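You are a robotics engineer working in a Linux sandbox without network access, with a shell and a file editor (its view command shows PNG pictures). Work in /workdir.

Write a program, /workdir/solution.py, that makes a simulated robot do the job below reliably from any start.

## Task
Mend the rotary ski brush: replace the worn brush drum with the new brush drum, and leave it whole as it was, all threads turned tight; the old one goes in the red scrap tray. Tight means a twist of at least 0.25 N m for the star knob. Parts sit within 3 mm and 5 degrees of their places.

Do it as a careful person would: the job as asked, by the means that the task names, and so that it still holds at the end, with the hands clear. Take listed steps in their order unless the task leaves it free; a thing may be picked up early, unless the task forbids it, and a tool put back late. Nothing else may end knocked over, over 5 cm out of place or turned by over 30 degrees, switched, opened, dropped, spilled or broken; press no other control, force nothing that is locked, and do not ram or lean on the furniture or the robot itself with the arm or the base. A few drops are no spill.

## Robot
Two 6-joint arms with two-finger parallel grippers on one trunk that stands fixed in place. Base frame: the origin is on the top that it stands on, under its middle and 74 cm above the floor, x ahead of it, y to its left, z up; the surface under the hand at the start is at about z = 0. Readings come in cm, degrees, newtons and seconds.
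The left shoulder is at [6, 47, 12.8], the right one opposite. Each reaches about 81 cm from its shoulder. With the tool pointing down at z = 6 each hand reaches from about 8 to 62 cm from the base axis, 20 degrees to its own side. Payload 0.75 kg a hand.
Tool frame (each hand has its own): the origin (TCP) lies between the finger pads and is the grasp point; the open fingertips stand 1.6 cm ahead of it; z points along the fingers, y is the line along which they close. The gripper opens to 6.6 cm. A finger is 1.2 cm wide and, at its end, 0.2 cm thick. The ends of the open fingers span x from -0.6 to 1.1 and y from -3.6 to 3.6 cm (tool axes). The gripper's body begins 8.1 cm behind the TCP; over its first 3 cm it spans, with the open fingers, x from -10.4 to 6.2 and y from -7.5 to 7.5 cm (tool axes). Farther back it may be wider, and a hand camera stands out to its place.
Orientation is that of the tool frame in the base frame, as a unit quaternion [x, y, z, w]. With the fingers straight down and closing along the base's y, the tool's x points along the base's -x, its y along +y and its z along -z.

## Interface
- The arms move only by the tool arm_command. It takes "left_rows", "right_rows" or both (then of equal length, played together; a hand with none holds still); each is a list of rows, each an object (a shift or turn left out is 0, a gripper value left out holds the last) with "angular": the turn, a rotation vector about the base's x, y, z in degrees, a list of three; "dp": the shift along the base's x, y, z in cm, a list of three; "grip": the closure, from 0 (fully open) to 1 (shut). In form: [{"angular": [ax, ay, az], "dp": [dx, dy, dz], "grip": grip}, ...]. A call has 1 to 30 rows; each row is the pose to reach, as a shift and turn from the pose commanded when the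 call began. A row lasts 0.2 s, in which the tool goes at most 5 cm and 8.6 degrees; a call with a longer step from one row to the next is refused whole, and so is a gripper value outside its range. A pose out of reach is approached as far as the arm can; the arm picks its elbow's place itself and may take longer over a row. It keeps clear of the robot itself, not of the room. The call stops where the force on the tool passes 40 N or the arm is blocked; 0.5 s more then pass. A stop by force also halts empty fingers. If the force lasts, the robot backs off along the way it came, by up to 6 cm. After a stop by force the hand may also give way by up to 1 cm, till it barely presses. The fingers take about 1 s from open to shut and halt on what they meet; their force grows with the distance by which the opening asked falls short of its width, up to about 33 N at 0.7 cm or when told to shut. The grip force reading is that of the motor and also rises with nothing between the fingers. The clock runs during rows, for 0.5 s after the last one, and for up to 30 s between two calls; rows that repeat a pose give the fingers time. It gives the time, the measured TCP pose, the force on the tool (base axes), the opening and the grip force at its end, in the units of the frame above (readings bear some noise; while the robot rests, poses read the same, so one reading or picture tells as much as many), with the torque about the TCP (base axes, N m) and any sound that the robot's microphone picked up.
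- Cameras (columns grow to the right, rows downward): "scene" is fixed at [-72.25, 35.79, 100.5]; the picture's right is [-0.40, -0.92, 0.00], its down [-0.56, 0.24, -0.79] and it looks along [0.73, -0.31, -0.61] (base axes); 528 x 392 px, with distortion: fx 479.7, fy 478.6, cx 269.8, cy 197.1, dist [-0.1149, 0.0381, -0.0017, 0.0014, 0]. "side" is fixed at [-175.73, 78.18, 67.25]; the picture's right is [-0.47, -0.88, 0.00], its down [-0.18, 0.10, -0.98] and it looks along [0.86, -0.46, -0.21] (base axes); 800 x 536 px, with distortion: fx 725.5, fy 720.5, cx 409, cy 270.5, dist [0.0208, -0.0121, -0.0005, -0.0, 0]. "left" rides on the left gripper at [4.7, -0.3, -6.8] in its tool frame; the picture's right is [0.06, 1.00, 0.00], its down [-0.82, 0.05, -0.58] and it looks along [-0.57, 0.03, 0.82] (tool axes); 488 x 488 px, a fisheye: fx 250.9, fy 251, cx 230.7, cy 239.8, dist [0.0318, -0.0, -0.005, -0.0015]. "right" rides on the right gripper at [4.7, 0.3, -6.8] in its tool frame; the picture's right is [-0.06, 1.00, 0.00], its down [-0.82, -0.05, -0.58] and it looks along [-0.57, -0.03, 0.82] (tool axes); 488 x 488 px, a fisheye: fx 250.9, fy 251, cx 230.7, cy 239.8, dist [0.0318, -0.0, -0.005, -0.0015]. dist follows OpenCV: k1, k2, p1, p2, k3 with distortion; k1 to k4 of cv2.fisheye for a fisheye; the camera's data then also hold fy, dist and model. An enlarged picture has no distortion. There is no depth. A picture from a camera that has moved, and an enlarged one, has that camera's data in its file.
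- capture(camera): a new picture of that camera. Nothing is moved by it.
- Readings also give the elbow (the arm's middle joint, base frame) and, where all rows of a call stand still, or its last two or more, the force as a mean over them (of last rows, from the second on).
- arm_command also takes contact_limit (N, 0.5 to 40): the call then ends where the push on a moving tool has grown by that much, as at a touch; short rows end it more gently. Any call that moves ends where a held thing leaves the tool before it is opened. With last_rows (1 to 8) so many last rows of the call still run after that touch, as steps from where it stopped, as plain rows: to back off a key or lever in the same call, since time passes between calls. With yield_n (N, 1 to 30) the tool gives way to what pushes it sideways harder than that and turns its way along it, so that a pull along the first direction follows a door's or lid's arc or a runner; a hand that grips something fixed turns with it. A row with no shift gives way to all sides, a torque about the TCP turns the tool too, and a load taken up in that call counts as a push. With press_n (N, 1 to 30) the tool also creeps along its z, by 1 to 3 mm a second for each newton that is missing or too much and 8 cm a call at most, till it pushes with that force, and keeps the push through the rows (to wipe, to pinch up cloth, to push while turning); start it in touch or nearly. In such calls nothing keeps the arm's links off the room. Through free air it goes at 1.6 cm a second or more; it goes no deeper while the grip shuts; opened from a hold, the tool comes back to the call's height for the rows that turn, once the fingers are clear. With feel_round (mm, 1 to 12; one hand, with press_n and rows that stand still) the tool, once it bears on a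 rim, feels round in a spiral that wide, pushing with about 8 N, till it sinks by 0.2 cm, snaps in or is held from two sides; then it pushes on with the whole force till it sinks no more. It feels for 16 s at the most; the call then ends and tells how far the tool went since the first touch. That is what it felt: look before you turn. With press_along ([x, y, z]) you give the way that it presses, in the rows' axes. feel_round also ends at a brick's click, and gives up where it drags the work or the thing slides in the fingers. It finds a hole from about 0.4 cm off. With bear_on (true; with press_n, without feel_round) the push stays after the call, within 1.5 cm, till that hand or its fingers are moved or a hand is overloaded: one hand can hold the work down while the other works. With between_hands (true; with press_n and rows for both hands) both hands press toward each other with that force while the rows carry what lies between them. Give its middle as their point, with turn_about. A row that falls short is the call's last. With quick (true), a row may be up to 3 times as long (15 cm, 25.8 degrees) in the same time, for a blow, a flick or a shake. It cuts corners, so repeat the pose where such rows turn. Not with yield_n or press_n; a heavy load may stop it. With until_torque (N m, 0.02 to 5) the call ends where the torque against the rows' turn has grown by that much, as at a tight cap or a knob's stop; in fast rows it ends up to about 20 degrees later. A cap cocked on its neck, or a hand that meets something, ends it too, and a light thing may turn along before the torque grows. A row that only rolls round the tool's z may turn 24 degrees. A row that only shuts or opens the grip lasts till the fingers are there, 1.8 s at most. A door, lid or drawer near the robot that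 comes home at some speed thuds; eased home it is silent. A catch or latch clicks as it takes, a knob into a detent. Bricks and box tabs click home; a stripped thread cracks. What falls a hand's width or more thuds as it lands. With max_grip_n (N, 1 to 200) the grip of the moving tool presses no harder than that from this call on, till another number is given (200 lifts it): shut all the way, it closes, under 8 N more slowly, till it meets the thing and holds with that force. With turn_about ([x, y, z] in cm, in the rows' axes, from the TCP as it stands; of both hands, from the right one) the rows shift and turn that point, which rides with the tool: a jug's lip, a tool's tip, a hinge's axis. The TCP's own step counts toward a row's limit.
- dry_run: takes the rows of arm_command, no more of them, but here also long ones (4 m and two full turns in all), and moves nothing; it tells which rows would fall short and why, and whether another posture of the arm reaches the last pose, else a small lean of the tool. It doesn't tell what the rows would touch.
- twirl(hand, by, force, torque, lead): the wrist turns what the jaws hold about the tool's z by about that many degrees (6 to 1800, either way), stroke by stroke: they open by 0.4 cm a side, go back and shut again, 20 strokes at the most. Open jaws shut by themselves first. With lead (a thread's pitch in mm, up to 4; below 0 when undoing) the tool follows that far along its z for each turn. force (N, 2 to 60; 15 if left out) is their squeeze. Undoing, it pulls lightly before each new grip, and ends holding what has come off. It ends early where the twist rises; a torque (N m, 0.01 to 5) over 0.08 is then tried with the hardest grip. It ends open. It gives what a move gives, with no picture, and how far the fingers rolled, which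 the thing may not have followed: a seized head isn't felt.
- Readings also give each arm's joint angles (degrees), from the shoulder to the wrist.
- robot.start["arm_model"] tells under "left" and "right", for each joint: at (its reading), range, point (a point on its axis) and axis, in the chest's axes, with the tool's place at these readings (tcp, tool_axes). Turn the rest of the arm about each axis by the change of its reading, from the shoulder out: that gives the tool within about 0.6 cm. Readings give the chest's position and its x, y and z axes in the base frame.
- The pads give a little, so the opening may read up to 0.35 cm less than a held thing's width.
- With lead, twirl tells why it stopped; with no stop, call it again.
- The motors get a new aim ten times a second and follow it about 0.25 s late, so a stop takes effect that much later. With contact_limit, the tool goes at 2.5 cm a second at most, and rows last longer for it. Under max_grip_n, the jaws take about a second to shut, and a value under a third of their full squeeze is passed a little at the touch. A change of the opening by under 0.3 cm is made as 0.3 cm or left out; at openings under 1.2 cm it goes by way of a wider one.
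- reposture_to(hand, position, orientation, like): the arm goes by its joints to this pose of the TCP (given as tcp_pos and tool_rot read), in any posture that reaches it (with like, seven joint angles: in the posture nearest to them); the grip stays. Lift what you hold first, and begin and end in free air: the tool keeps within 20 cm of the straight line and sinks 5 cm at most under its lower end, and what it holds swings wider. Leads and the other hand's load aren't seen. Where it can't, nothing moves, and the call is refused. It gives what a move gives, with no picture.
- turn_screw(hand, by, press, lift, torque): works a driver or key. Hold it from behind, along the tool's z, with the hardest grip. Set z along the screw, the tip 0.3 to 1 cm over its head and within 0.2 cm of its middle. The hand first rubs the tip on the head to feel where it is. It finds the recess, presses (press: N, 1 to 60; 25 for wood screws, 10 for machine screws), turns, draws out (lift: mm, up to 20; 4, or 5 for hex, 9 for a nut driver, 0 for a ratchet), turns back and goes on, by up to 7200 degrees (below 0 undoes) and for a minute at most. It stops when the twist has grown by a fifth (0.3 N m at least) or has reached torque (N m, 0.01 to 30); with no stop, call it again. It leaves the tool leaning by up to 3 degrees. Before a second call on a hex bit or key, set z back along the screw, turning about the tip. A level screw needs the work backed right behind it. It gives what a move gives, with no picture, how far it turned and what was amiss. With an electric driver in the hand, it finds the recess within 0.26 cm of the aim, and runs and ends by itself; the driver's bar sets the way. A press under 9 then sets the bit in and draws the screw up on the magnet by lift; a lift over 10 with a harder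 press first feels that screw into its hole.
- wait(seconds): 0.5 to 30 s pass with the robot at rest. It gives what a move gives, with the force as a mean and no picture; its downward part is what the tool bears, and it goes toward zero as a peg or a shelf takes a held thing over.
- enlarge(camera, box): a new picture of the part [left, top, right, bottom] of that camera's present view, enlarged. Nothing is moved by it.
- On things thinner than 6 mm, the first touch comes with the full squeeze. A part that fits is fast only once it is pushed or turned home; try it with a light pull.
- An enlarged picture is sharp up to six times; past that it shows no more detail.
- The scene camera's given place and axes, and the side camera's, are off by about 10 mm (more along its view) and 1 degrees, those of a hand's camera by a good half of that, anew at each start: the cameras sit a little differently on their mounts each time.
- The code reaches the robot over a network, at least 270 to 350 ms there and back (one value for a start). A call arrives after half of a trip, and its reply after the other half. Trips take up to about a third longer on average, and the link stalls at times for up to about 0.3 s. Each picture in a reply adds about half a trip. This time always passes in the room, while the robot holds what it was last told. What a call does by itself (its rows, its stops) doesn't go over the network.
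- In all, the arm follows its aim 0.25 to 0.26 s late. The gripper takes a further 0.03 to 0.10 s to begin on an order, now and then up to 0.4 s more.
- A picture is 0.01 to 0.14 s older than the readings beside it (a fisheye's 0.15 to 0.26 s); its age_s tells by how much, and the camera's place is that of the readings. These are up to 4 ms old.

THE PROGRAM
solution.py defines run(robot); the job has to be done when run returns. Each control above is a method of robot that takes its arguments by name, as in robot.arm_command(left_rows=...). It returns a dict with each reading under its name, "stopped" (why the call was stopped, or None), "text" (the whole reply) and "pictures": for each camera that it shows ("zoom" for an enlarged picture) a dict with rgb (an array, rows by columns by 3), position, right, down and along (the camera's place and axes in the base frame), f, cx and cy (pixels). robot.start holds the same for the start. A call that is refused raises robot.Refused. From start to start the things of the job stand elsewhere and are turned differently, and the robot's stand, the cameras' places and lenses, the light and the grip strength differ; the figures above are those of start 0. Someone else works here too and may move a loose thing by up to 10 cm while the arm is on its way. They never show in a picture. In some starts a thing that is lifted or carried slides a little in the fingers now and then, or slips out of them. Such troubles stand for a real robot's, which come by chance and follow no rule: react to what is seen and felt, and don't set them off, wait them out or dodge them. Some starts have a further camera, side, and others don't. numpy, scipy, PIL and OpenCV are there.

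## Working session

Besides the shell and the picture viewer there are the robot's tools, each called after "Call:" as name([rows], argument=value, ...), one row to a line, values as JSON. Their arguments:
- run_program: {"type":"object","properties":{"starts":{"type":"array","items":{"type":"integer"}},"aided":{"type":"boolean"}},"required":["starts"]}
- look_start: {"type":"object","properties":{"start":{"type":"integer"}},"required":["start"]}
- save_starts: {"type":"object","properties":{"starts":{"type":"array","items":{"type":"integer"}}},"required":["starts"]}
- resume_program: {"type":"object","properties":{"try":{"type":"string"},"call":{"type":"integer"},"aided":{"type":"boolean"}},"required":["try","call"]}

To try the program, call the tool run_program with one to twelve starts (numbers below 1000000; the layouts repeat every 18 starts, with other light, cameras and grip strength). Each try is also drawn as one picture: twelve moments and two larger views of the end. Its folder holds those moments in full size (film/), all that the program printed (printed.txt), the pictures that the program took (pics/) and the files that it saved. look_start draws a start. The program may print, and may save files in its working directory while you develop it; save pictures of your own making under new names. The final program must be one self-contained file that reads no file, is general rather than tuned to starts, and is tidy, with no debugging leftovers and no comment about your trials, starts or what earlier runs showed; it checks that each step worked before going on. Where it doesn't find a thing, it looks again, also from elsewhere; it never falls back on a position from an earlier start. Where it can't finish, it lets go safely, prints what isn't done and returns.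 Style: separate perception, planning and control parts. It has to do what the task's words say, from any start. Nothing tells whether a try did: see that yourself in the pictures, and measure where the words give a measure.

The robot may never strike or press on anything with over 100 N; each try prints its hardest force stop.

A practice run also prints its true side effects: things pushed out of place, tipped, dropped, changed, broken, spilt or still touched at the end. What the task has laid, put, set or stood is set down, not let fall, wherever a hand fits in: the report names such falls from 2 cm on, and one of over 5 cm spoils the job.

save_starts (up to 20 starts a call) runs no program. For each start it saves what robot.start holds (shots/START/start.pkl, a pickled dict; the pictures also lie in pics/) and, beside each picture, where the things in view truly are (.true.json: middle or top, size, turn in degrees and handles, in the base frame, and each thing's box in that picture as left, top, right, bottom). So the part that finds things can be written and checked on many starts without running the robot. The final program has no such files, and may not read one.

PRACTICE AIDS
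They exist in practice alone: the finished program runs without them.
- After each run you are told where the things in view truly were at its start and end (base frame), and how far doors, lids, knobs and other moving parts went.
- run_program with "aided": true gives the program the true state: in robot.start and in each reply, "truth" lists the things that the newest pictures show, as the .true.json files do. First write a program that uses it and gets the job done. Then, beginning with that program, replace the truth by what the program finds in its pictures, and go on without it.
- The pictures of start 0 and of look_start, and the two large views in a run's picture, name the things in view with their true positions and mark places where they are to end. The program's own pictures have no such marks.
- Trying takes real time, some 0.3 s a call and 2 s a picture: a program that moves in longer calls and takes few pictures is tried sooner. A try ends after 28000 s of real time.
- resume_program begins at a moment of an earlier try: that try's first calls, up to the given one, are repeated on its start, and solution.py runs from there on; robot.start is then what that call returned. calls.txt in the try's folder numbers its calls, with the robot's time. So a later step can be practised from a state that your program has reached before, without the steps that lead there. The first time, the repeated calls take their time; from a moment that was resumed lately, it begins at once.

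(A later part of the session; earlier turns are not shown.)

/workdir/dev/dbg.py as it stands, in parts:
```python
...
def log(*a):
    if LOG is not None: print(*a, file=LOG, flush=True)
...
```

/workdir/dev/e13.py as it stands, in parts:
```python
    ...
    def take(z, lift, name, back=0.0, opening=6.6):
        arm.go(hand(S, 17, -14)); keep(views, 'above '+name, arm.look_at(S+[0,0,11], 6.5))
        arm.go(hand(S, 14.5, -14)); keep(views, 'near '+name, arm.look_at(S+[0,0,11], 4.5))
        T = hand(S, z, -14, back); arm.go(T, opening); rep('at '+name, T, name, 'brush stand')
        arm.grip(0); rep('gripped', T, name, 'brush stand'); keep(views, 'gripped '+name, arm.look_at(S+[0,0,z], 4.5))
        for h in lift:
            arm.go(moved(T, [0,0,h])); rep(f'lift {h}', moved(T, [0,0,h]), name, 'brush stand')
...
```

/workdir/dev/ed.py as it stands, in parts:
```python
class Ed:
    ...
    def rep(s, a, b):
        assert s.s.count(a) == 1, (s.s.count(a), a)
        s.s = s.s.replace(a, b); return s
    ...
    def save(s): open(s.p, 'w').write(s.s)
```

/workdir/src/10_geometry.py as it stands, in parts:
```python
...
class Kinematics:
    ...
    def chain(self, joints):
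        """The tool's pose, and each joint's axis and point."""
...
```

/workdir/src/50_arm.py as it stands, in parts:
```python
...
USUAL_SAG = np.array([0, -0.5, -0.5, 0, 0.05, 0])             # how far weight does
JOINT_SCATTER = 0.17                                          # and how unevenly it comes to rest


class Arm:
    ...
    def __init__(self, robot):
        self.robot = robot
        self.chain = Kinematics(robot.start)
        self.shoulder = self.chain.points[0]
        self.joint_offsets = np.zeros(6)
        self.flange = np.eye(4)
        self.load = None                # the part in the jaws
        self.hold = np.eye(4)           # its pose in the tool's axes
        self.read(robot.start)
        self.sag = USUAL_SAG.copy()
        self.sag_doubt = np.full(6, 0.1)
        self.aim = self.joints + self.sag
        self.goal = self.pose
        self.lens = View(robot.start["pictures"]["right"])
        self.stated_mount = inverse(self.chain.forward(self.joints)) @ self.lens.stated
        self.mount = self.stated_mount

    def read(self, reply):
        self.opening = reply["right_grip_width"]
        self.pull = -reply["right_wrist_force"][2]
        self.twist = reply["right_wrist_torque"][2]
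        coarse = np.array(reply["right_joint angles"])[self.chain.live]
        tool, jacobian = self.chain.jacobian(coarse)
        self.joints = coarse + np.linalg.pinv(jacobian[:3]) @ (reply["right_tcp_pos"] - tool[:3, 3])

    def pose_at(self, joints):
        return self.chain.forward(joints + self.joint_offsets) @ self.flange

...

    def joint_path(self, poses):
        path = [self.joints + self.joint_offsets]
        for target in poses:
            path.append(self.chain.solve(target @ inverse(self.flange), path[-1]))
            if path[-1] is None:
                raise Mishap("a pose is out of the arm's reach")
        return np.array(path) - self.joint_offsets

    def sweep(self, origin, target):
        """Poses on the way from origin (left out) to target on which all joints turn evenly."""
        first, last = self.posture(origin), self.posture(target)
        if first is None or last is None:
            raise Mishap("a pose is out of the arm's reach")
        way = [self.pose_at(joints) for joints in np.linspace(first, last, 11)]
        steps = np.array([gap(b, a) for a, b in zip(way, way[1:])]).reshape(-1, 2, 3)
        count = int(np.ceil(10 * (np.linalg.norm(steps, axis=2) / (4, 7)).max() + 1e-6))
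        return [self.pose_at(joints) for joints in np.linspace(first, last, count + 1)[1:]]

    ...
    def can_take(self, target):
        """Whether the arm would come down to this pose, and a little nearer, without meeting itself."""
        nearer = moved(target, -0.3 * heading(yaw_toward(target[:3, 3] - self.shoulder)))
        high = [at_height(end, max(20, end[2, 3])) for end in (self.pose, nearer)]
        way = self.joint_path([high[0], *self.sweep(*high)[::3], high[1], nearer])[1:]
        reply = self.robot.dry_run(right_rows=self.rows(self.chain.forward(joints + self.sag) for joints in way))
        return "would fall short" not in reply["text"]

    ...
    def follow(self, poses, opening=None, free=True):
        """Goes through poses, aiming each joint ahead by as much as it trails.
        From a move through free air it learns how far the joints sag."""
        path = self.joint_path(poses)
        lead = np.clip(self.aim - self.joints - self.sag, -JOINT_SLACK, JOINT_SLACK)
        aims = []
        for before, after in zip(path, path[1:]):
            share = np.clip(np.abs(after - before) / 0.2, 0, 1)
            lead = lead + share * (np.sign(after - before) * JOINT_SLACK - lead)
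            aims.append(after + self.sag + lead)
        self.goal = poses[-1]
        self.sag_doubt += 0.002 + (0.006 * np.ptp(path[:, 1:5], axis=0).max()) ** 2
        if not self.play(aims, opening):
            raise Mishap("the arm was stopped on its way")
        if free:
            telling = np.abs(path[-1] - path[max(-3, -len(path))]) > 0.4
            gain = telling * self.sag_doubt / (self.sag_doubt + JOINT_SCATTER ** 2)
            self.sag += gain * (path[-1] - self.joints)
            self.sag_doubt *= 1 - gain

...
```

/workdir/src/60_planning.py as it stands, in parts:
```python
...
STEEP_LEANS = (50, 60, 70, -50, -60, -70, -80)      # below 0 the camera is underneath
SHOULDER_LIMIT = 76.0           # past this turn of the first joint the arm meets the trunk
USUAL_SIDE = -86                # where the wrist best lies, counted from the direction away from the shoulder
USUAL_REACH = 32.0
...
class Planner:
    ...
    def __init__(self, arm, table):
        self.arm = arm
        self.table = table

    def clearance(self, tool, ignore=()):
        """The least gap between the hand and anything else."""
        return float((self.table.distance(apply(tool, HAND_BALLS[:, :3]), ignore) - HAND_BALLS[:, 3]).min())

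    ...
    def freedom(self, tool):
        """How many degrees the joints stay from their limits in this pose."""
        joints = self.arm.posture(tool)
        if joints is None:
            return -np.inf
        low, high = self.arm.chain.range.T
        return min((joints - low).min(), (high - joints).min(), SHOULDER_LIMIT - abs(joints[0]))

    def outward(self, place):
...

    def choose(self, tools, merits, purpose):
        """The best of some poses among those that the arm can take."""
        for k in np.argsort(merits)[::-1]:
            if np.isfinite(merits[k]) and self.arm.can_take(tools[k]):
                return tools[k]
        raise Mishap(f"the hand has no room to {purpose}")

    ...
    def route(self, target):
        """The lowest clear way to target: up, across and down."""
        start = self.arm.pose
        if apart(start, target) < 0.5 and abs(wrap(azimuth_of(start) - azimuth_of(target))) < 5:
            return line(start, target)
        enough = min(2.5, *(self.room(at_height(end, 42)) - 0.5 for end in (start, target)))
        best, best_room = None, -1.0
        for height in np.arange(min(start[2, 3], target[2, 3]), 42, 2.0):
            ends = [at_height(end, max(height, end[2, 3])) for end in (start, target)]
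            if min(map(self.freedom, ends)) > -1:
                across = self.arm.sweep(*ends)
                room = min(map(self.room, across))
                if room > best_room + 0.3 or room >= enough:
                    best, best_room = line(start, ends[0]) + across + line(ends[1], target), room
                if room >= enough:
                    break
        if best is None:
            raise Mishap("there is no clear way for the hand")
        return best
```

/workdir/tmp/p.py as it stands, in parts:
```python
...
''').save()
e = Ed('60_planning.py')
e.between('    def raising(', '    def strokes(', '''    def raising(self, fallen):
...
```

```bash
cd /workdir; sed -n 1,290p src/70_job.py
```

```text
# =============================================================================
# Control: looking about
# =============================================================================

SURVEY = (((38, -40, 32), -90), ((33, -22, 32), -70), ((15, -22, 30), -30))         # TCP, azimuth of the wrist
WIDER_SURVEY = (((22, -8, 32), -40), ((48, -22, 32), -110), ((42, -52, 32), -110), ((24, -36, 32), -60))
STATIONS = ((0, 24, 0, 38), (6, 21, -56, 35), (0, 18, -31, 42), (12, 22, -10, 42),  # how far back, height,
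            (6, 19, 0, 20), (0, 19, 0, 55), (0, 18, 29, 42), (0, 18, 0, 38))        # swing of the wrist, lean


class Scout:
    """Takes the camera to things and keeps the table's record of them true."""

    def __init__(self, arm, table, planner):
        self.arm, self.table, self.planner = arm, table, planner
        self.pictures = [arm.lens.picture]
        self.calibrated = False
        self.stand_in_doubt = False

    def travel(self, target, opening=None):
        self.arm.follow(self.planner.route(target), opening)

    def tour(self, stops):
        for position, azimuth in stops:
            self.travel(hand_pose(position, azimuth, 35))
            yield self.arm.look()

    def close_up(self, thing, place, reach):
        return self.arm.look_at(apply(place, thing.face * UP), thing.radius + reach + 0.3)

    def sight(self, thing, place, **leeway):
        """The thing's pose as it is seen from here, near place, or None."""
        return sight(self.close_up(thing, place, leeway["reach"]), thing, place, **leeway)

    def get_bearings(self):
        """Maps the top, finds the things on it, and calibrates the arm against the brush."""
        if not (calibrate_mount(self.arm, self.pictures[0]) or calibrate_mount(self.arm, self.arm.look().picture)):
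            self.arm.mount = self.arm.stated_mount
        self.pictures += [view.picture for view in self.tour(SURVEY if len(self.pictures) == 1 else WIDER_SURVEY)]
        self.table.places.clear()
        places = self.read_survey(STAND, NEW_DRUM, TRAY)[STAND]
        self.record(STAND, self.confirm([WHOLE_BRUSH], places[:3], reach=6, rise=1.6, turn=12, tilt=(5, 5))[1])
        self.table.map_clutter()
        self.calibrate()
        for thing, places in self.read_survey(NEW_DRUM, TRAY).items():
            self.record(thing, self.confirm([thing], places[:3], reach=2.5, turn=12)[1])
        self.table.map_clutter()
        self.calibrated = True

    def read_survey(self, *things):
        """Maps the top with each thing at its most likely place. Gives all the likely places of each."""
        views, places = [self.arm.view(picture) for picture in self.pictures], {}
        self.table.map_bare(views)
        for thing in things:
            places[thing] = likely_places(self.looks_of(thing)[:1], views, self.table)
            self.record(thing, next(iter(places[thing]), None))
        self.table.map_clutter()
        return places

    def confirm(self, forms, places, height=OVER_ALL, **leeway):
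        """Has a close look at each place till it sees one of these forms. Gives that form and its pose, or None twice."""
        for place in places:
            try:
                viewpoint = self.planner.viewpoint(place, back=16 if self.arm.load else 4, height=height)
            except Mishap:
                continue
            self.travel(viewpoint)
            view = self.close_up(max(forms, key=lambda form: form.radius), place, leeway["reach"])
            form, seen = identify(view, forms, place, **leeway)
            if seen is not None:
                return form, plumbed(seen, SHAFT_TIP)
        return None, None

    def looks_of(self, thing):
        return [WHOLE_BRUSH] if thing is STAND and GUARD in self.table.stack else forms_of(thing)

    def record(self, thing, place):
        if place is None:
            raise Mishap(f"the {thing.name} is not to be seen")
        self.table.places[thing] = place

    def calibrate(self):
        arm, planner, brush, sightings = self.arm, self.planner, self.table.places[STAND], []
        middle = azimuth_of(planner.viewpoint(brush, back=0, height=20))
        for back, height, swing, lean in STATIONS:
            stations = [hand_pose(brush[:3, 3] + height * UP + far * heading(middle + swing), middle + swing, lean)
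                        for far in back + np.array([0, 1.5, 3, 5])]
            for station in [tool for tool in stations if planner.freedom(tool) > 1 and planner.room(tool) > 0][:1]:
                self.travel(station)
                view = arm.look_at(apply(brush, 6 * UP), 10.5)
                seen = sight(view, WHOLE_BRUSH, brush, reach=3, rise=1.6, turn=6, tilt=(5, 5))
                if seen is not None:
                    sightings.append((view.joints, inverse(view.camera) @ seen))
                    brush = plumbed(seen, SHAFT_TIP)
        self.record(STAND, calibrate_joints(arm, sightings) if len(sightings) >= 4 else None)

    def search(self, thing):
        """Looks for a thing that is not where it was, and may have fallen over: from above that place, then from all over."""
        table, forms, loose = self.table, self.looks_of(thing), thing not in (STAND, TRAY)
        last, tried = table.places[thing], []
        self.travel(self.planner.viewpoint(last, back=10 * bool(self.arm.load), height=OVER_ALL))
        if loose:
            del table.places[thing]
        for view in itertools.chain([self.arm.look()], self.tour(SURVEY + WIDER_SURVEY)):
            places = [place for place in likely_places(forms, [view], table) if all(apart(place, old) > 3 for old in tried)]
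            places = sorted(places[:3], key=lambda place: apart(place, last) > 13)
            tried += places
            places = [at_height(place, 0.5 * loose) for place in places]
            form, seen = self.confirm(forms, places, height=22, reach=2.5, rise=0.8 * loose, turn=180 if loose else 12)
            if seen is not None:
                turned_back = thing is STAND and abs(wrap(yaw_of(seen) - yaw_of(last))) > 90     # the plate has no front
                return self.record(form if loose else thing, moved(seen, turn=180 * turned_back * UP))
        self.record(thing, None)

    def refresh(self, thing, **leeway):
        """Brings the record of a thing up to date. Tells whether it was about where it had been."""
        place = self.table.places[thing]
        seen = self.sight(thing, place, reach=2.2, **leeway)
        if seen is None:
            self.search(thing)
            if thing not in self.table.places:
                raise Mishap(f"the {thing.name} has tipped")
            return False
        self.record(thing, seen)
        return apart(seen, place) < 1.2 and abs(wrap(yaw_of(seen) - yaw_of(place), thing.period or 360)) < 8

    def look_past_load(self, thing):
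        height = max(20, 15 + self.arm.load.grasp)
        self.travel(self.planner.viewpoint(self.table.places[thing], back=16, height=height))

    def check_stand(self):
        """With a part in the hand, sees that the stand is still in its place, unless a doubt has just been settled."""
        if self.stand_in_doubt:
            self.stand_in_doubt = False
            return
        stack = self.table.stack
        top, place = (stack[-1], self.table.seat(stack[-1])) if stack else (STAND, self.table.places[STAND])
        self.look_past_load(STAND)
        seen = self.sight(top, place, reach=1.5, turn=12)
        self.stand_in_doubt = seen is None or apart(seen, place) > 0.8
        if self.stand_in_doubt:
            raise Mishap("the stand is not seen where it was")

    def inspect(self, thing, height=18.5, rise=0.0):
        """Measures a thing from right above it."""
        for _ in range(4):
            self.travel(self.planner.viewpoint(self.table.places[thing], back=0, height=height), FULL_OPENING)
            if self.refresh(thing, turn=12, rise=rise):
                return
        raise Mishap(f"the {thing.name} cannot be measured")

    def seated(self, part):
        """The part's pose on the shaft, or None if it is not seen in its seat."""
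        self.inspect(STAND)
        seat = moved(self.table.seat(part), THREAD / 2 * (part is KNOB) * UP)
        seen = self.sight(part, seat, reach=0.5, rise=0.8)
        return seen if seen is not None and apart(seen, seat) < 0.4 and abs(seen[2, 3] - seat[2, 3]) < 0.8 else None

    def approach(self, part):
        """Brings the hand over a part on the top, till it sees it there. Gives the pose to grasp it in."""
        for _ in range(6):
            place, tool = self.table.places[part], self.planner.picking_up(part)
            self.travel(moved(tool, 4.5 * UP), FULL_OPENING)
            if self.refresh(part, rise=0.8):
                return self.table.places[part] @ inverse(place) @ tool
        raise Mishap(f"the {part.name} cannot be made out")

    def measure_hold(self):
        """Sees how the part now sits in the fingers, for it may have slid. Tells whether it could be seen."""
        arm, part = self.arm, self.arm.load
        view = arm.look_at(apply(arm.pose @ arm.hold, part.face * UP), part.radius + 1, through_load=True)
        seen = sight(view, part, view.tool @ arm.hold, reach=0.8, rise=1.2, tilt=(5 * (part.face > 5), 0))
        if seen is not None:
            arm.hold = inverse(view.tool) @ seen
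        return seen is not None


# =============================================================================
# Control: handling the parts
# =============================================================================

class Handler:
    """Takes parts off the shaft or the top, and puts them there."""

    def __init__(self, scout):
        self.scout, self.arm, self.table, self.planner = scout, scout.arm, scout.table, scout.planner

    def grasp(self, part, place, tool, aside=(0, 0, 0)):
        """Takes hold of the part at place and lifts it a little. The hand comes straight down, or this far aside."""
        arm, beside = self.arm, moved(tool, aside)
        arm.go(moved(beside, 2.6 * UP), part.width + 2.2)
        if arm.lower([moved(beside, height * UP) for height in (1.5, 0.7, 0)]) and arm.height > tool[2, 3] + 0.6:
            raise Mishap(f"the fingers met something over the {part.name}")
        if np.any(aside):
            arm.go(tool, free=False)
        arm.grip(0)
        if abs(arm.opening - part.width) > 0.5:
            raise Mishap(f"the fingers missed the {part.name}")
        self.lift(part, place)

    def lift(self, part, place):
        arm = self.arm
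        arm.load, arm.hold = part, inverse(arm.pose) @ place
        self.table.forget(part)
        arm.go(moved(arm.goal, 1.5 * UP))

    def lift_over_shaft(self):
        foot = (self.arm.pose @ self.arm.hold)[2, 3]
        self.arm.go(moved(self.arm.goal, max(0, SHAFT_TIP + 2 - foot) * UP))

    def take_off(self, part):
        seen = self.scout.seated(part)
        if seen is None:
            self.table.forget(part)
            raise Mishap(f"the {part.name} is not seen on the shaft")
        tool = self.planner.taking_off(part)
        self.scout.travel(at_height(tool, max(tool[2, 3] + 3, SHAFT_TIP + 2)))
        self.grasp(part, upright(self.table.seat(part)[:3, 3], yaw_of(seen)), tool)
        self.lift_over_shaft()

    def pick_up(self, part):
        self.stand_up(part)
        tool = self.scout.approach(part)
        self.grasp(part, self.table.places[part], tool)

    def stand_up(self, part):
        """If the part lies on its side, picks it up and sets it down on its foot."""
        fallen = self.table.form_of(part)
        if fallen is part:
            return
        self.scout.inspect(fallen, height=12, rise=0.8)
        place, tool = self.table.places[fallen], self.planner.raising(fallen)
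        if tool[:3, 2] @ place[:3, 0] > 0:
            place = moved(place, turn=180 * UP)
        self.scout.travel(moved(tool, 5 * UP))
        self.grasp(part, place @ fallen.lie, tool, aside=1.7 * place[:3, 0])
        self.arm.go(at_height(self.arm.goal, 14))
        self.park()

    def let_go(self):
        arm, part = self.arm, self.arm.load
        arm.ease()
        arm.load = None
        arm.go(moved(arm.goal, 4.5 * UP), part.width + 1.1)

    def set_down(self, tool):
        """Stands the held part where it would be with the hand in this pose, feeling for the ground."""
        arm, part = self.arm, self.arm.load
        position = (tool @ arm.hold)[:3, 3]
        self.scout.travel(moved(tool, 3 * UP))
        self.scout.measure_hold()
        tool = putting(arm.hold, position, azimuth_of(tool))
        arm.go(moved(tool, 1.4 * UP))
        if not arm.lower(line(arm.goal, moved(tool, -1.8 * UP), 0.4)):
            raise Mishap(f"there is nothing under the {part.name}")
        place = arm.pose @ arm.hold
        self.table.places[part] = upright(place[:3, 3], yaw_of(place))
        self.let_go()
        self.scout.refresh(part, rise=0.8)

    def park(self):
        self.set_down(self.planner.parking(self.arm.load, self.arm.hold))

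    def hover_over_shaft(self, tool):
        """Holds the part's bore just over the shaft. Gives the hand's pose with the part in its seat."""
        arm, part = self.arm, self.arm.load
        self.scout.check_stand()
        self.scout.travel(moved(tool, (SHAFT_TIP + 2 - part.seat) * UP))
        if not self.scout.measure_hold():
            raise Mishap(f"the {part.name} sits badly in the fingers")
        if part.key:
            tool = min(self.planner.seatings(part, arm.hold), key=lambda end: abs(wrap(azimuth_of(end) - azimuth_of(tool))))
        else:
            tool = putting(arm.hold, self.table.seat(part)[:3, 3], azimuth_of(tool))
        if self.planner.freedom(tool) < 0.5:
            raise Mishap(f"the {part.name} sits too crookedly in the fingers")
        arm.settle(moved(tool, (SHAFT_TIP + 0.5 - part.seat - part.bore) * UP))
        return tool

    def put_on(self):
        """Slides the held part down the shaft to its seat."""
        arm, part = self.arm, self.arm.load
        tool = self.hover_over_shaft(self.planner.seating(part, arm.hold))
        entered = moved(tool, (SHAFT_TIP - 0.7 - part.seat - part.bore) * UP)
        near = moved(tool, 0.8 * UP)
        way = line(arm.goal, entered, 0.41) + line(entered, near, 1.0) + line(near, moved(tool, -1.2 * UP), 0.41)
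        for _ in range(3):
            if not arm.lower(way):
                raise Mishap(f"the {part.name} missed the shaft")
            if arm.height < tool[2, 3] + 0.8:
```

```bash
cd /workdir; sed -n 291,560p src/70_job.py
```

```text
                self.table.stack.append(part)
                self.let_go()
                return
            arm.feel_for_hole()
        raise Mishap(f"the {part.name} does not go onto the shaft")


# =============================================================================
# Control: turning the knob
# =============================================================================

UNDO, TIGHTEN = 1, -1
LEAD = 0.125 / 360              # cm to the degree
JAWS_APART = 5.4
TIGHT = 0.42                    # N m: well over what is asked, and under what turns the whole stand


class Turner:
    """Turns the knob a sixth of a turn at a time, by swinging the hand round the shaft."""

    def __init__(self, handler):
        self.handler, self.scout, self.arm, self.table = handler, handler.scout, handler.arm, handler.table
        self.undone = 0.0           # degrees from tight
        self.idle_twists = []       # what the twist reads while the knob runs freely
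        self.axis = self.yaw = self.middle = self.lean = None

    @property
    def knob(self):
        return upright(np.r_[self.axis, KNOB.seat + np.clip(self.undone * LEAD, 0, THREAD)], self.yaw)

    def tool(self, azimuth):
        return hand_pose(apply(self.knob, KNOB.grasp * UP), azimuth, self.lean)

    def arc(self, first, last, step=7.5):
        count = int(np.ceil(abs(last - first) / step - 0.3)) or 1
        return [self.tool(azimuth) for azimuth in np.linspace(first, last, count + 1)[1:]]

    def span(self, way):
        """The azimuths at which the next stroke begins, square to the knob's flats, and ends."""
        last = self.middle + 30 * way
        return last - way * ((way * (last - self.yaw) - 4) % 60 + 4), last

    def note(self, seen):
        if seen is None:
            self.table.forget(KNOB)
            raise Mishap("the knob is not seen on the shaft")
        self.axis, self.yaw = seen[:2, 3], yaw_of(seen)

    def reach(self, way):
        """Puts the open jaws round the knob."""
        self.note(self.scout.seated(KNOB))
        self.middle, self.lean = self.handler.planner.strokes(apply(self.knob, KNOB.grasp * UP))
        tool = self.tool(self.span(way)[0])
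        self.scout.travel(moved(tool, 3 * UP))
        self.arm.go(tool, JAWS_APART)

    def turn(self, first, last, opening=None):
        self.arm.follow(self.arc(first, last), opening, free=False)
        if abs(self.arm.opening - KNOB.width) > 0.3:
            raise Mishap("the fingers missed the knob")
        self.undone += last - first
        self.yaw = last

    def swing_back(self, way, look):
        self.arm.follow(self.arc(self.yaw, self.span(way)[0]), JAWS_APART)
        if look:
            self.note(self.scout.sight(KNOB, self.knob, reach=0.6, rise=0.4, turn=12))
            self.arm.go(self.tool(self.span(way)[0]))

    def take_off(self):
        self.reach(UNDO)
        for count in range(1, 50):
            self.turn(*self.span(UNDO), opening=0)
            if self.undone * LEAD > THREAD - 0.07 and self.arm.rises():
                self.handler.lift(KNOB, at_height(self.knob, self.arm.height - KNOB.grasp))
                return
            self.swing_back(UNDO, look=count % 8 == 1)
        raise Mishap("the knob does not come off")

    def start_thread(self):
        """Sets the held knob on the shaft and turns it till a light pull shows that it has caught."""
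        arm, seat = self.arm, self.table.seat(KNOB)
        self.axis = seat[:2, 3]
        self.middle, self.lean = self.handler.planner.strokes(apply(seat, (KNOB.grasp + THREAD) * UP))
        tool = self.handler.hover_over_shaft(putting(arm.hold, seat[:3, 3], self.middle + 25))
        if not arm.lower(line(arm.goal, moved(tool, -0.3 * UP), 0.3)):
            raise Mishap("the knob missed the shaft")
        pressing = at_height(tool, arm.height - 0.3)
        arm.follow([swung(pressing, seat[:3, 3], -turn) for turn in np.linspace(7, 50, 7)], free=False)
        if arm.rises():
            raise Mishap("the knob's thread did not catch")
        self.yaw = yaw_of(arm.pose @ arm.hold)
        self.undone = min(self.undone, THREAD / LEAD + 90) - 50
        self.table.stack.append(KNOB)
        self.handler.let_go()

    def tighten(self):
        """Runs the knob down, the last turns in small steps, till its twist has grown by TIGHT."""
        self.reach(TIGHTEN)
        for count in itertools.count(1):
            if self.creep() if self.undone < 240 and self.idle_twists else self.run_down():
                break
            if self.undone < -900:
                raise Mishap("the knob does not get tight")
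            self.swing_back(TIGHTEN, look=count % 8 == 1)
        self.arm.go(moved(self.arm.goal, 4 * UP), JAWS_APART)

    def added_twist(self):
        return self.arm.twist - np.median(self.idle_twists)

    def run_down(self):
        """One whole stroke. Tells whether the knob got tight in it."""
        self.turn(*self.span(TIGHTEN), opening=0)
        self.idle_twists.append(self.arm.twist)
        return self.added_twist() > TIGHT

    def creep(self):
        """The same in small steps. A twist that stays high but grows no more is all that the stand will bear."""
        first, last = self.span(TIGHTEN)
        self.arm.grip(0)
        twists = [0]
        while first > last:
            step = min(first - last, 12 if twists[-1] < 0.12 else 5)
            self.turn(first, first - step)
            first -= step
            twists.append(self.added_twist())
            if twists[-1] > TIGHT or min(twists[-4:]) > 0.75 * TIGHT:
                return True
        return False


# =============================================================================
# The job
# =============================================================================

class Job:
    """The steps of the repair. Each can be begun anew from whatever a mishap has left."""

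    def __init__(self, robot):
        self.robot = robot
        self.arm, self.table = Arm(robot), Table()
        self.planner = Planner(self.arm, self.table)
        self.scout = Scout(self.arm, self.table, self.planner)
        self.handler = Handler(self.scout)
        self.turner = Turner(self.handler)

    def steps(self):
        return [("find the things", self.scout.get_bearings),
                ("take off the star knob", lambda: self.remove(KNOB)),
                ("take off the dust guard", lambda: self.remove(GUARD)),
                ("take off the clamp disc", lambda: self.remove(DISC)),
                ("put the worn drum in the scrap tray", self.scrap),
                ("fit the new drum", lambda: self.fit(NEW_DRUM)),
                ("fit the clamp disc", lambda: self.fit(DISC)),
                ("fit the dust guard", lambda: self.fit(GUARD)),
                ("tighten the star knob", self.screw_on),
                ("check that the worn drum is in the tray", self.scrap)]

    def fetch(self, part):
        if part not in self.table.stack:
            self.handler.pick_up(part)
        elif part is KNOB:
            self.turner.take_off()
        else:
            self.handler.take_off(part)

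    def remove(self, part):
        if part in self.table.stack:
            self.fetch(part)
            self.handler.park()
        self.handler.stand_up(part)

    def in_tray(self):
        drum = self.table.places.get(self.table.form_of(WORN_DRUM))
        return drum is not None and block_distance(drum[:3, 3], self.table.places[TRAY], (*TRAY.size[:3], 9)) < -2.5

    def scrap(self):
        if not self.in_tray():
            self.fetch(WORN_DRUM)
            self.scout.look_past_load(TRAY)
            self.scout.refresh(TRAY, turn=12)
            self.handler.set_down(self.planner.choose(*self.planner.tray_poses(self.arm.hold), "reach into the tray"))
        self.scout.inspect(TRAY)
        self.scout.refresh(self.table.form_of(WORN_DRUM), rise=0.8)
        if not self.in_tray():
            raise Mishap("the worn drum is not in the tray")

    def fit(self, part):
        if part not in self.table.stack:
            self.fetch(part)
            self.handler.put_on()
        seen = self.scout.seated(part)
        if seen is None:
            self.table.forget(part)
            raise Mishap(f"the {part.name} is not in its seat")
        if part is GUARD and self.askew(seen) > 2.5:
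            self.fetch(part)
            raise Mishap("the dust guard is askew")

    def askew(self, guard):
        return abs(wrap(yaw_of(guard) - yaw_of(self.table.places[STAND])))

    def screw_on(self):
        if KNOB not in self.table.stack:
            self.fit(GUARD)
            self.fetch(KNOB)
            self.turner.start_thread()
        self.turner.tighten()
        guard = self.scout.seated(GUARD)
        if self.turner.undone > 800 or (guard is not None and self.askew(guard) > 4):
            self.fetch(KNOB)
            raise Mishap("the knob got tight with a part out of its seat")

    def look_for(self, part, where):
        """Finds a part that left the fingers over this place."""
        if self.scout.seated(part) is not None:
            self.table.stack.append(part)
        else:
            self.table.places[part] = at_height(upright(where[:3, 3]), 0)
            self.scout.search(part)

    def recover(self):
        """Gets back to an empty hand in free air, with every part accounted for."""
        arm, table = self.arm, self.table
        if arm.load:
            if apart(arm.pose @ arm.hold, table.places[STAND]) < 5:
                self.handler.lift_over_shaft()
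            self.handler.park()
        where = arm.pose
        arm.go(at_height(arm.pose, max(arm.height, 19)), min(arm.opening + 1.5, FULL_OPENING) if arm.opening > 1 else 3)
        arm.grip(FULL_OPENING)
        if self.scout.calibrated:
            for part in PARTS:
                if part not in table.stack and table.form_of(part) is None:
                    self.look_for(part, where)
            self.scout.inspect(STAND)

    def insist(self, step):
        for attempt in range(8):
            try:
                if attempt:
                    self.recover()
                step()
                return True
            except (Mishap, self.robot.Refused) as trouble:
                print(f"Trouble: {trouble}")
        return False

    def withdraw(self):
        """Sets down whatever is held and takes the hand up and away."""
        if self.arm.load:
            self.recover()
        self.arm.go(at_height(self.arm.pose, max(self.arm.height, 20)), FULL_OPENING)
        self.scout.travel(hand_pose(*SURVEY[0], 35))


def run(robot):
    job = Job(robot)
    steps = job.steps()
    while steps and job.insist(steps[0][1]):
        steps.pop(0)
    job.insist(job.withdraw)
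    print("Not done: " + "; ".join(name for name, _ in steps) if steps else "The brush is mended.")
```

```bash
cd /workdir; cat dev/dbg.py dev/main.py dev/main_d.py dev/build.sh dev/sum.sh dev/lib.py dev/ed.py dev/t23.py; ls runs | tail -12
```

```text
import pickle, os, copyreg, time, functools, traceback
np.set_printoptions(precision=2, suppress=True, linewidth=190)
NAMES = {'star knob': 'star knob', 'dust guard': 'dust guard', 'clamp disc': 'clamp disc', 'worn drum': 'worn brush drum', 'new drum': 'new brush drum', 'scrap tray': 'red scrap tray', 'stand': 'brush stand', 'brush': 'brush stand', 'shaft': 'brush stand'}
THINGS = {t.name: t for t in (STAND, WHOLE_BRUSH, TRAY, KNOB, GUARD, DISC, WORN_DRUM, NEW_DRUM)}
LOG = None
for _k, _f in enumerate(FALLEN): NAMES[_f.name] = NAMES[_f.part.name]; THINGS[f'F{_k}'] = _f
def key_of(x): return [k for k, v in THINGS.items() if v is x][0]
def log(*a):
    if LOG is not None: print(*a, file=LOG, flush=True)
class Spy:
    def __init__(s, robot): s.r = robot; s.start = robot.start; s.Refused = robot.Refused; s.truth = robot.start.get('truth') or []; s.log = []; s.n = 0; s.last = robot.start; s.t = 0; s.held = lambda: None
    def __getattr__(s, name):
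        def call(**kw):
            s.n += 1; r = getattr(s.r, name)(**kw)
            for t in r.get('truth') or []:
                old = [u for u in s.truth if u['name'] == t['name']]; held = s.held()
                if old and 'centre' in t and t['name'] != held and (np.linalg.norm(np.subtract(t['centre'], old[0]['centre'])) > 0.6 or abs(t.get('tilt', 0) - old[0].get('tilt', 0)) > 10):
                    log('   ** MOVED', s.n, name, t['name'], old[0]['centre'], '->', t['centre'], 'yaw', old[0]['yaw'], t['yaw'], 'tilt', t.get('tilt'))
            if r.get('truth'): s.truth = r['truth'] + [dict(t, stale=True) for t in s.truth if t['name'] not in [u['name'] for u in r['truth']]]
            s.log.append((name, kw, {k: v for k, v in r.items() if k != 'pictures'}))
            if 't' in r:
                s.last = r; s.t = r['t']
                extra = [x for x in r['text'].split('\n') if not x.startswith(('left_', 'right_', 'chest', 't:', 'right joints'))]
                if extra: log('   >>', s.n, str(extra)[:400])
            return r
        return call
    def thing(s, name):
        for t in s.truth:
            if t['name'] == NAMES.get(name, name): return t
        return dict(name=name, centre=[0,0,0], yaw=0, tilt=0, foot_top_z=[0,0], stale=True)
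    def brief(s, name):
        t = s.thing(name); return f"{name} {t.get('centre')} y{t['yaw']} t{t.get('tilt')} f{t.get('foot_top_z', [0])[0]}{' (stale)' if t.get('stale') else ''}"
def overlay(view, outline, name, scale=1.5):
    im = cv2.resize(np.clip(255*(view.rgb[:,:,::-1]/255.)**0.7,0,255).astype(np.uint8), None, fx=scale, fy=scale, interpolation=cv2.INTER_CUBIC)
    if outline is not None:
        px = view.project(outline.points)
        for u, ok in zip((px+0.5)*scale-0.5, view.shows(px)):
            if np.abs(u).max() < 1e4: cv2.circle(im, (int(u[0]*16), int(u[1]*16)), 14, (0,255,0) if ok else (0,0,255), -1, cv2.LINE_AA, 4)
    if name: cv2.imwrite(name, im)
    return im
def enc(x):
    if isinstance(x, Thing): return ('THING', key_of(x))
    if isinstance(x, dict): return {enc(k): enc(v) for k, v in x.items()}
    if isinstance(x, list): return [enc(v) for v in x]
    return x
def dec(x):
    if isinstance(x, tuple) and len(x) == 2 and isinstance(x[0], str) and x[0] == 'THING': return THINGS[x[1]]
    if isinstance(x, dict): return {dec(k): dec(v) for k, v in x.items()}
    if isinstance(x, list): return [dec(v) for v in x]
    return x
def plain(o): return enc({k: v for k, v in vars(o).items() if not isinstance(v, (Arm, Table, Planner, Scout, Handler, Turner, Kinematics, View, Spy)) and k != 'robot'})
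def save_job(job, name, **kw):
    pickle.dump(dict({k: plain(getattr(job, k)) for k in ('arm', 'table', 'scout', 'turner')}, start=job.robot.start, n=job.robot.n, truth=job.robot.truth, **kw), open(name, 'wb'))
def load_job(robot, name):
    d = pickle.load(open(name, 'rb')); robot.start = d['start']; robot.n = d['n']; robot.truth = d['truth']; job = Job(robot)
    for k in ('arm', 'table', 'scout', 'turner'): vars(getattr(job, k)).update(dec(d[k]))
    return job, d
SIGHTS = []
def instrument(robot, job):
    g = globals(); plain_sight, plain_fit, plain_find = g['fit_thing'], g['fit_pose'], g['likely_places']; last = {}
    def fit(*a, **k):
        r = plain_fit(*a, **k); last['fit'] = r; return r
    def spy_sight(view, thing, guess, **k):
        t0 = time.process_time(); r = plain_sight(view, thing, guess, **k); T, q = last['fit']
        log(f'   sight#{len(SIGHTS)} {key_of(thing)} q{q:.2f}', T[:3,3], f'y{yaw_of(T):.1f} t{tilt_of(T):.1f} d', gap(T, guess)[:3], '|', robot.brief(thing.name), f'{time.process_time()-t0:.1f}s', 'NONE' if r[1] <= SURE else '')
        SIGHTS.append(dict(thing=key_of(thing), picture=view.picture, camera=view.camera, tool=view.tool, hidden=np.packbits(view.hidden), guess=guess, k=k, found=T, q=q, truth=robot.truth, n=robot.n))
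        return r
    def spy_find(thing, views, table, *a):
        t0 = time.process_time(); r = plain_find(thing, views, table, *a)
        log('   find', thing[0].name, [(*p[:2,3].round(1).tolist(), round(yaw_of(p))) for p in r[:4]], '|', robot.brief(thing[0].name), f'{time.process_time()-t0:.1f}s'); return r
    g['fit_thing'], g['fit_pose'], g['likely_places'] = spy_sight, fit, spy_find
    arm = job.arm; robot.held = lambda: arm.load and NAMES[arm.load.name]
    def state():
        e = gap(arm.pose, arm.goal); r = robot.last
        return f"p{arm.pose[:3,3]} az{azimuth_of(arm.pose):.0f} err{e[:3]} w{arm.opening} F{r['right_wrist_force']} Tz{arm.twist}" + (' | ' + robot.brief(arm.load.name) if arm.load else '')
    def trace(cls, name, level, after=True):
        f = getattr(cls, name)
        @functools.wraps(f)
        def w(self, *a, **k):
            args = ' '.join(x.name if isinstance(x, Thing) else f'{x:.0f}' if isinstance(x, (int, float)) else '' for x in a)
            if level < 2: log(' '*level + f'[{robot.n} {robot.t}] {name} {args}')
            r = f(self, *a, **k)
            if level >= 2: log(' '*level + f'[{robot.n} {robot.t}] {name} {args}', r if isinstance(r, bool) else '', state(), robot.brief('star knob') + ' ' + robot.brief('stand') if name == 'turn' else '')
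            return r
        setattr(cls, name, w)
    for cls, names in ((Job, 'remove scrap fit screw_on recover look_for withdraw'), (Scout, 'get_bearings')):
        for n in names.split(): trace(cls, n, 0)
    for cls, names in ((Scout, 'calibrate search check_stand inspect approach measure_hold'), (Handler, 'grasp take_off let_go set_down put_on stand_up'), (Turner, 'reach take_off start_thread tighten')):
        for n in names.split(): trace(cls, n, 1)
    trace(Turner, 'turn', 2)
    for n in 'follow grip lower rises feel_for_hole'.split(): trace(Arm, n, 4)
    plain_init = Mishap.__init__
    def init(self, *a): log('!!!! MISHAP', robot.n, robot.t, *a, state()); Exception.__init__(self, *a)
    Mishap.__init__ = init
def dev_run(robot, state=None, only=None, hook=None):
    global LOG
    LOG = open('log.txt', 'w'); robot = Spy(robot); first = 0
    if state: job, d = load_job(robot, state); first = d['step']
    else: job = Job(robot)
    instrument(robot, job); steps = job.steps(); done = True
    try:
        if hook: hook(job, robot)
        for k in range(first, only or len(steps)):
            if k: save_job(job, f'state{k}.pkl', step=k); log(f'==== step {k} at call {robot.n}')
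            if not job.insist(steps[k][1]): print('NOT DONE', steps[k][0]); done = False; break
        if not only: job.insist(job.withdraw)
        else: save_job(job, f'state{only}.pkl', step=only)
        print('done' if done else 'gave up', robot.n, robot.t)
    except Exception as e:
        log('!!!! MISHAP CRASH', traceback.format_exc()); print('CRASH', repr(e)[:100])
    finally:
        pickle.dump(SIGHTS, open('sights.pkl', 'wb')); pickle.dump(robot.log, open('calls.pkl', 'wb'))
def after_slip(part, n):
    def hook(job, robot):
        robot.n = n; job.arm.read(robot.last); job.arm.start_afresh(); job.table.forget(part); job.insist(job.recover)
    return hook
def dropper(plan, seed=0):
    """Test aid: opens the fingers for a moment during long carries. plan: part -> how many times."""
    def hook(job, robot):
        rng = np.random.default_rng(int(abs(robot.start['right_tcp_pos'][0]) * 1000) + seed); arm = job.arm; plain = robot.__getattr__('arm_command')
        def command(**kw):
            rows = kw['right_rows']; part = arm.load
            if part and plan.get(part, 0) > 0 and (part is not KNOB or NEW_DRUM in job.table.stack) and len(rows) >= 5 and np.linalg.norm(rows[-1].get('dp', [0,0,0])[:2]) > 8 and rng.random() < 0.7 and tilt_of(arm.pose @ arm.hold) < 20:
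                plan[part] -= 1; k = int(rng.integers(1, len(rows) - 1)); rows = [dict(r) for r in rows]
                rows[k]['grip'] = max(0, 1 - (part.width + 0.5) / FULL_OPENING); rows = rows[:k+3] + [rows[min(k+2, len(rows)-1)]] * 3
                plain(right_rows=rows); r = plain(right_rows=[dict(grip=1)]); r['stopped'] = 'dropped'
                log('!!!! TEST DROP', robot.n, 'row', k, robot.brief(part.name)); return r
            return plain(**kw)
        robot.arm_command = command
    return hook
def run(robot): dev_run(robot)
def run(robot):
    Turner.tighten = lambda self: setattr(self, 'undone', 0)
    dev_run(robot, hook=dropper({GUARD: 2, DISC: 1, WORN_DRUM: 1, NEW_DRUM: 1, KNOB: 2}), only=9)
#!/bin/bash
cd /workdir; cat src/*.py dev/dbg.py $1 > solution.py; python3 -m py_compile solution.py
#!/bin/bash
for r in /workdir/runs/$1_*; do echo "$(basename $r): $(grep -c 'sight#' $r/log.txt) sights, low: $(grep 'sight#' $r/log.txt | grep -E 'q0\.[0-6]|NONE' | sed -E 's/ +sight(#[0-9]+) (.*) (q[0-9.]+) .*[0-9]s ?(NONE)?/\1 \2 \3\4/' | tr '\n' ';') $(tail -1 $r/printed.txt)"; grep -E "MISHAP|MOVED|>>" $r/log.txt | cut -c1-${2:-200} | head -${3:-8}; done
import glob, json, pickle, sys, os
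for _f in sorted(glob.glob('/workdir/src/*.py')): exec(compile(open(_f).read(), _f, 'exec'))
exec(compile(open('/workdir/dev/dbg.py').read(), '/workdir/dev/dbg.py', 'exec'))
def shot(s):
    start = pickle.load(open(f'/workdir/shots/{s}/start.pkl','rb')); seen = {}
    for f in glob.glob(f'/workdir/shots/{s}/pics/*.true.json'):
        d = json.load(open(f)); d = d if isinstance(d, list) else d.get('things', d)
        for t in d: seen[t['name']] = t
    return start, seen
class Stub:
    Refused = KeyError
    def dry_run(s, **k): return {'text': ''}
def load_run(path, s):
    views, log, truth0, cal = pickle.load(open(path + '/views.pkl', 'rb')); r = Stub(); r.start = shot(s % 18)[0]; job = Job(r); arm = job.arm
    arm.joint_offsets, arm.flange, arm.mount = cal['off'], cal['flange'], cal['mount']; out = []
    for tag, pic, joints, truth in views:
        v = arm.view(pic); v.tag = tag; v.truth = {t['name']: t for t in truth}; v.j0 = joints; out.append(v)
    return job, out, log
def load_sights(path):
    out = []
    for s in pickle.load(open(path + '/sights.pkl', 'rb')):
        v = View(s['picture'], s['camera']); v.tool = s['tool']; v.hidden = np.unpackbits(s['hidden'])[:v.hidden.size].reshape(v.hidden.shape) > 0
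        s['view'] = v; s['T'] = THINGS.get(s['thing']); s['truth'] = {t['name']: t for t in s['truth']}; out.append(s)
    return out
def layout_truth(s):
    t = dict(shot(s % 18)[1]); k = s % 18
    t['brush stand'] = dict(centre=[3.5,-16.3,6.6] if k in (0,3,4,11) else [7.1,-12.7,6.6] if k in (1,15,16) else [10.6,-16.3,6.6], yaw=-45)
    return t
class Ed:
    def __init__(s, p): s.p = '/workdir/src/' + p if '/' not in p else p; s.s = open(s.p).read()
    def rep(s, a, b):
        assert s.s.count(a) == 1, (s.s.count(a), a)
        s.s = s.s.replace(a, b); return s
    def between(s, a, b, new):
        i = s.s.index(a); j = s.s.index(b, i); s.s = s.s[:i] + new + s.s[j:]; return s
    def save(s): open(s.p, 'w').write(s.s)
exec(open('/workdir/dev/lib.py').read())
S = load_sights('runs/'+sys.argv[1]); ims = []
for a in sys.argv[2:]:
    k, _, name = a.partition(':'); s = S[int(k)]; T = THINGS[name] if name else s['T']; v = s['view']
    f, q = fit_thing(v, T, s['found'] if name or s['q'] > 0.5 else s['guess'], **dict(s['k'], turn=min(s['k'].get('turn', 30), 30)))
    print(k, key_of(T), round(q, 2), f[:3,3], round(yaw_of(f), 1))
    c = v.project(apply(f, T.face*UP)); R = int(1.25*T.radius*v.scale(apply(f, T.face*UP)))
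    im = overlay(v, T.outline.at(f), None, 2); M = np.float32([[150/R, 0, 300-c[0]*300/R], [0, 150/R, 300-c[1]*300/R]])
    ims.append(cv2.warpAffine(im, M, (600, 600), flags=cv2.INTER_AREA))
n = min(len(ims), 3)
while len(ims) % n: ims.append(ims[0]*0)
cv2.imwrite('tmp/m.png', np.vstack([np.hstack(ims[i:i+n]) for i in range(0, len(ims), n)]))
032_start98
032_start99
033_start95
034_start95
036_start108
036_start109
036_start110
036_start111
036_start112
036_start116
036_start117
036_start118
```

```bash
cd /workdir; cp -r src old/src_1335; cat > tmp/e.py <<'EOF'
exec(open('/workdir/dev/ed.py').read())
Ed('50_arm.py').rep('''JOINT_SCATTER = 0.17                                          # and how unevenly it comes to rest
''','''JOINT_SCATTER = 0.17                                          # and how unevenly it comes to rest
SHOULDER_RANGE = (-66, 76)                                    # past this the first joint takes the arm into the trunk
''').rep('''        self.shoulder = self.chain.points[0]
''','''        self.shoulder = self.chain.points[0]
        self.lowest, self.highest = np.r_[[SHOULDER_RANGE], self.chain.range[1:]].T
''').rep('''    def joint_path(self, poses):
''','''    def within_limits(self, joints):
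        return np.clip(joints, self.lowest + 0.8, self.highest - 0.8)

    def joint_path(self, poses):
''').rep('''        return np.array(path) - self.joint_offsets

''','''        return np.array(path) - self.joint_offsets

''').rep('''        way = [self.pose_at(joints) for joints in np.linspace(first, last, 11)]
''','''        first, last = self.within_limits([first, last])
        way = [self.pose_at(joints) for joints in np.linspace(first, last, 11)]
''').rep('''        path = self.joint_path(poses)
        lead =''','''        path = self.within_limits(self.joint_path(poses))
        lead =''').save()
Ed('60_planning.py').rep('''SHOULDER_LIMIT = 76.0           # past this turn of the first joint the arm meets the trunk
''','').rep('''        if joints is None:
            return -np.inf
        low, high = self.arm.chain.range.T
        return min((joints - low).min(), (high - joints).min(), SHOULDER_LIMIT - abs(joints[0]))
''','''        return -np.inf if joints is None else min(*(joints - self.arm.lowest), *(self.arm.highest - joints))
''').rep('''        self.table = table

''','''        self.table = table
        self.latest = np.eye(4)         # the last pose chosen
        self.unlucky = []               # chosen poses on which a mishap followed

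''').rep('''    def choose(self, tools, merits, purpose):
        """The best of some poses among those that the arm can take."""
        for k in np.argsort(merits)[::-1]:
            if np.isfinite(merits[k]) and self.arm.can_take(tools[k]):
                return tools[k]
''','''    def choose(self, tools, merits, purpose, aside=(0, 0, 0)):
        """The best of some poses among those that the arm can take, also when it comes from aside."""
        merits = [merit - 1.5 * sum(alike(tool, old) for old in self.unlucky) for tool, merit in zip(tools, merits)]
        for k in np.argsort(merits)[::-1]:
            if np.isfinite(merits[k]) and self.arm.can_take(tools[k]):
                self.latest = tools[k]
                return tools[k]
''').rep('''            if min(map(self.freedom, ends)) > -1:
''','''            if min(map(self.freedom, ends)) > (-1 if best else -20):
''').save()
EOF
python3 - <<'EOF'
import re
print(open('/workdir/runs/036_start108/log.txt').read().count('MISHAP'))
EOF
grep -n -E "MISHAP|TEST DROP" runs/036_start108/log.txt | cut -c1-260 | head -12;  grep -n -E "MISHAP|TEST DROP" runs/036_start117/log.txt | cut -c1-260 | head -12
```

```text
52
215:!!!! TEST DROP 163 row 14 dust guard [29.8, -40.7, 2.4] y-149.0 t84 f-0.8
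216:!!!! MISHAP 164 365.4 the dust guard slipped out of the fingers p[ 36.8  -54.72  26.55] az-118 err[ 0.08 -0.13 14.02] w0.0 F[-1.7, 1.7, -2.0] Tz0.04
285:!!!! TEST DROP 220 row 18 clamp disc [37.6, -53.1, 0.6] y-137.0 t0 f0.0
286:!!!! MISHAP 221 467.7 the clamp disc slipped out of the fingers p[ 36.72 -54.46   6.5 ] az-119 err[0.11 0.06 2.13] w0.0 F[0.8, 0.1, 2.1] Tz-0.1
322:!!!! TEST DROP 252 row 1 worn drum [3.6, -16.3, 6.3] y-47.0 t0 f2.8
323:!!!! MISHAP 253 512.0 the worn drum slipped out of the fingers p[ 15.54 -18.41  22.64] az-28 err[-18.7   24.89   2.14] w0.0 F[-2.7, -2.7, -1.8] Tz-0.02
388:!!!! TEST DROP 307 row 2 new drum [12.6, -1.0, 3.5] y-145.0 t0 f0.0
389:!!!! MISHAP 308 580.0 the new drum slipped out of the fingers p[17.06 -9.16 14.27] az-37 err[-2.13 12.93 -6.23] w0.0 F[-0.9, -0.8, -4.0] Tz-0.09
513:!!!! TEST DROP 411 row 3 dust guard [27.1, -39.7, 2.4] y-163.0 t84 f-0.8
514:!!!! MISHAP 412 707.5 the dust guard slipped out of the fingers p[ 28.43 -37.94  17.5 ] az-75 err[  9.28 -15.93  -7.1 ] w0.0 F[-2.1, -0.4, -1.9] Tz0.07
544:!!!! MISHAP 435 755.4 the fingers met something over the dust guard p[ 25.44 -34.65   3.54] az-74 err[ 0.03 -0.12  0.4 ] w4.31 F[-3.3, -0.8, 16.8] Tz0.02
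563:!!!! MISHAP 449 779.1 the fingers met something over the dust guard p[ 25.5  -34.6    3.25] az-74 err[ 0.1  -0.12  0.65] w4.31 F[-5.2, -1.6, 22.3] Tz0.06
217:!!!! TEST DROP 164 row 12 dust guard [30.2, -40.7, 2.4] y-118.0 t84 f-0.8
218:!!!! MISHAP 165 383.6 the dust guard slipped out of the fingers p[ 37.14 -52.48  24.35] az-95 err[ 0.17  0.24 11.72] w0.0 F[0.0, 1.0, 1.7] Tz-0.05
248:!!!! MISHAP 190 435.9 the arm was stopped on its way p[ 24.61 -37.84   3.12] az-28 err[-0.06  0.02  0.48] w4.4 F[-0.1, 0.7, 3.6] Tz-0.01
266:!!!! MISHAP 205 462.1 the arm was stopped on its way p[ 24.65 -37.95   3.15] az-28 err[-0.04 -0.06  0.62] w4.4 F[-1.1, 1.3, 3.2] Tz-0.08
284:!!!! MISHAP 220 488.0 the arm was stopped on its way p[ 24.72 -37.93   3.04] az-28 err[ 0.01 -0.02  0.51] w4.4 F[1.3, 0.2, 3.0] Tz-0.04
302:!!!! MISHAP 235 514.1 the arm was stopped on its way p[ 24.76 -37.89   3.02] az-28 err[0.07 0.02 0.49] w4.4 F[0.0, -0.2, 3.1] Tz-0.05
359:!!!! TEST DROP 281 row 8 clamp disc [17.1, -29.5, 0.6] y-63.0 t0 f0.0
360:!!!! MISHAP 282 592.8 the clamp disc slipped out of the fingers p[ 17.35 -30.16   7.23] az-29 err[-0.06  0.04  2.58] w0.0 F[0.1, 1.4, 2.3] Tz0.06
397:!!!! TEST DROP 313 row 3 worn drum [17.8, -16.8, 5.3] y-54.0 t0 f1.8
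398:!!!! MISHAP 314 633.2 the worn drum slipped out of the fingers p[ 27.67 -20.15  22.73] az-30 err[-13.5   13.21   2.23] w0.0 F[-2.9, -1.2, -1.5] Tz0.02
424:!!!! MISHAP 337 671.9 the hand has no room to look p[ 23.55 -33.9   22.35] az-40 err[-0.24 -0.11  0.35] w6.6 F[5.9, 0.5, 1.4] Tz-0.2
425:!!!! MISHAP 337 671.9 the hand has no room to look p[ 23.55 -33.9   22.35] az-40 err[-0.24 -0.11  0.35] w6.6 F[5.9, 0.5, 1.4] Tz-0.2
```

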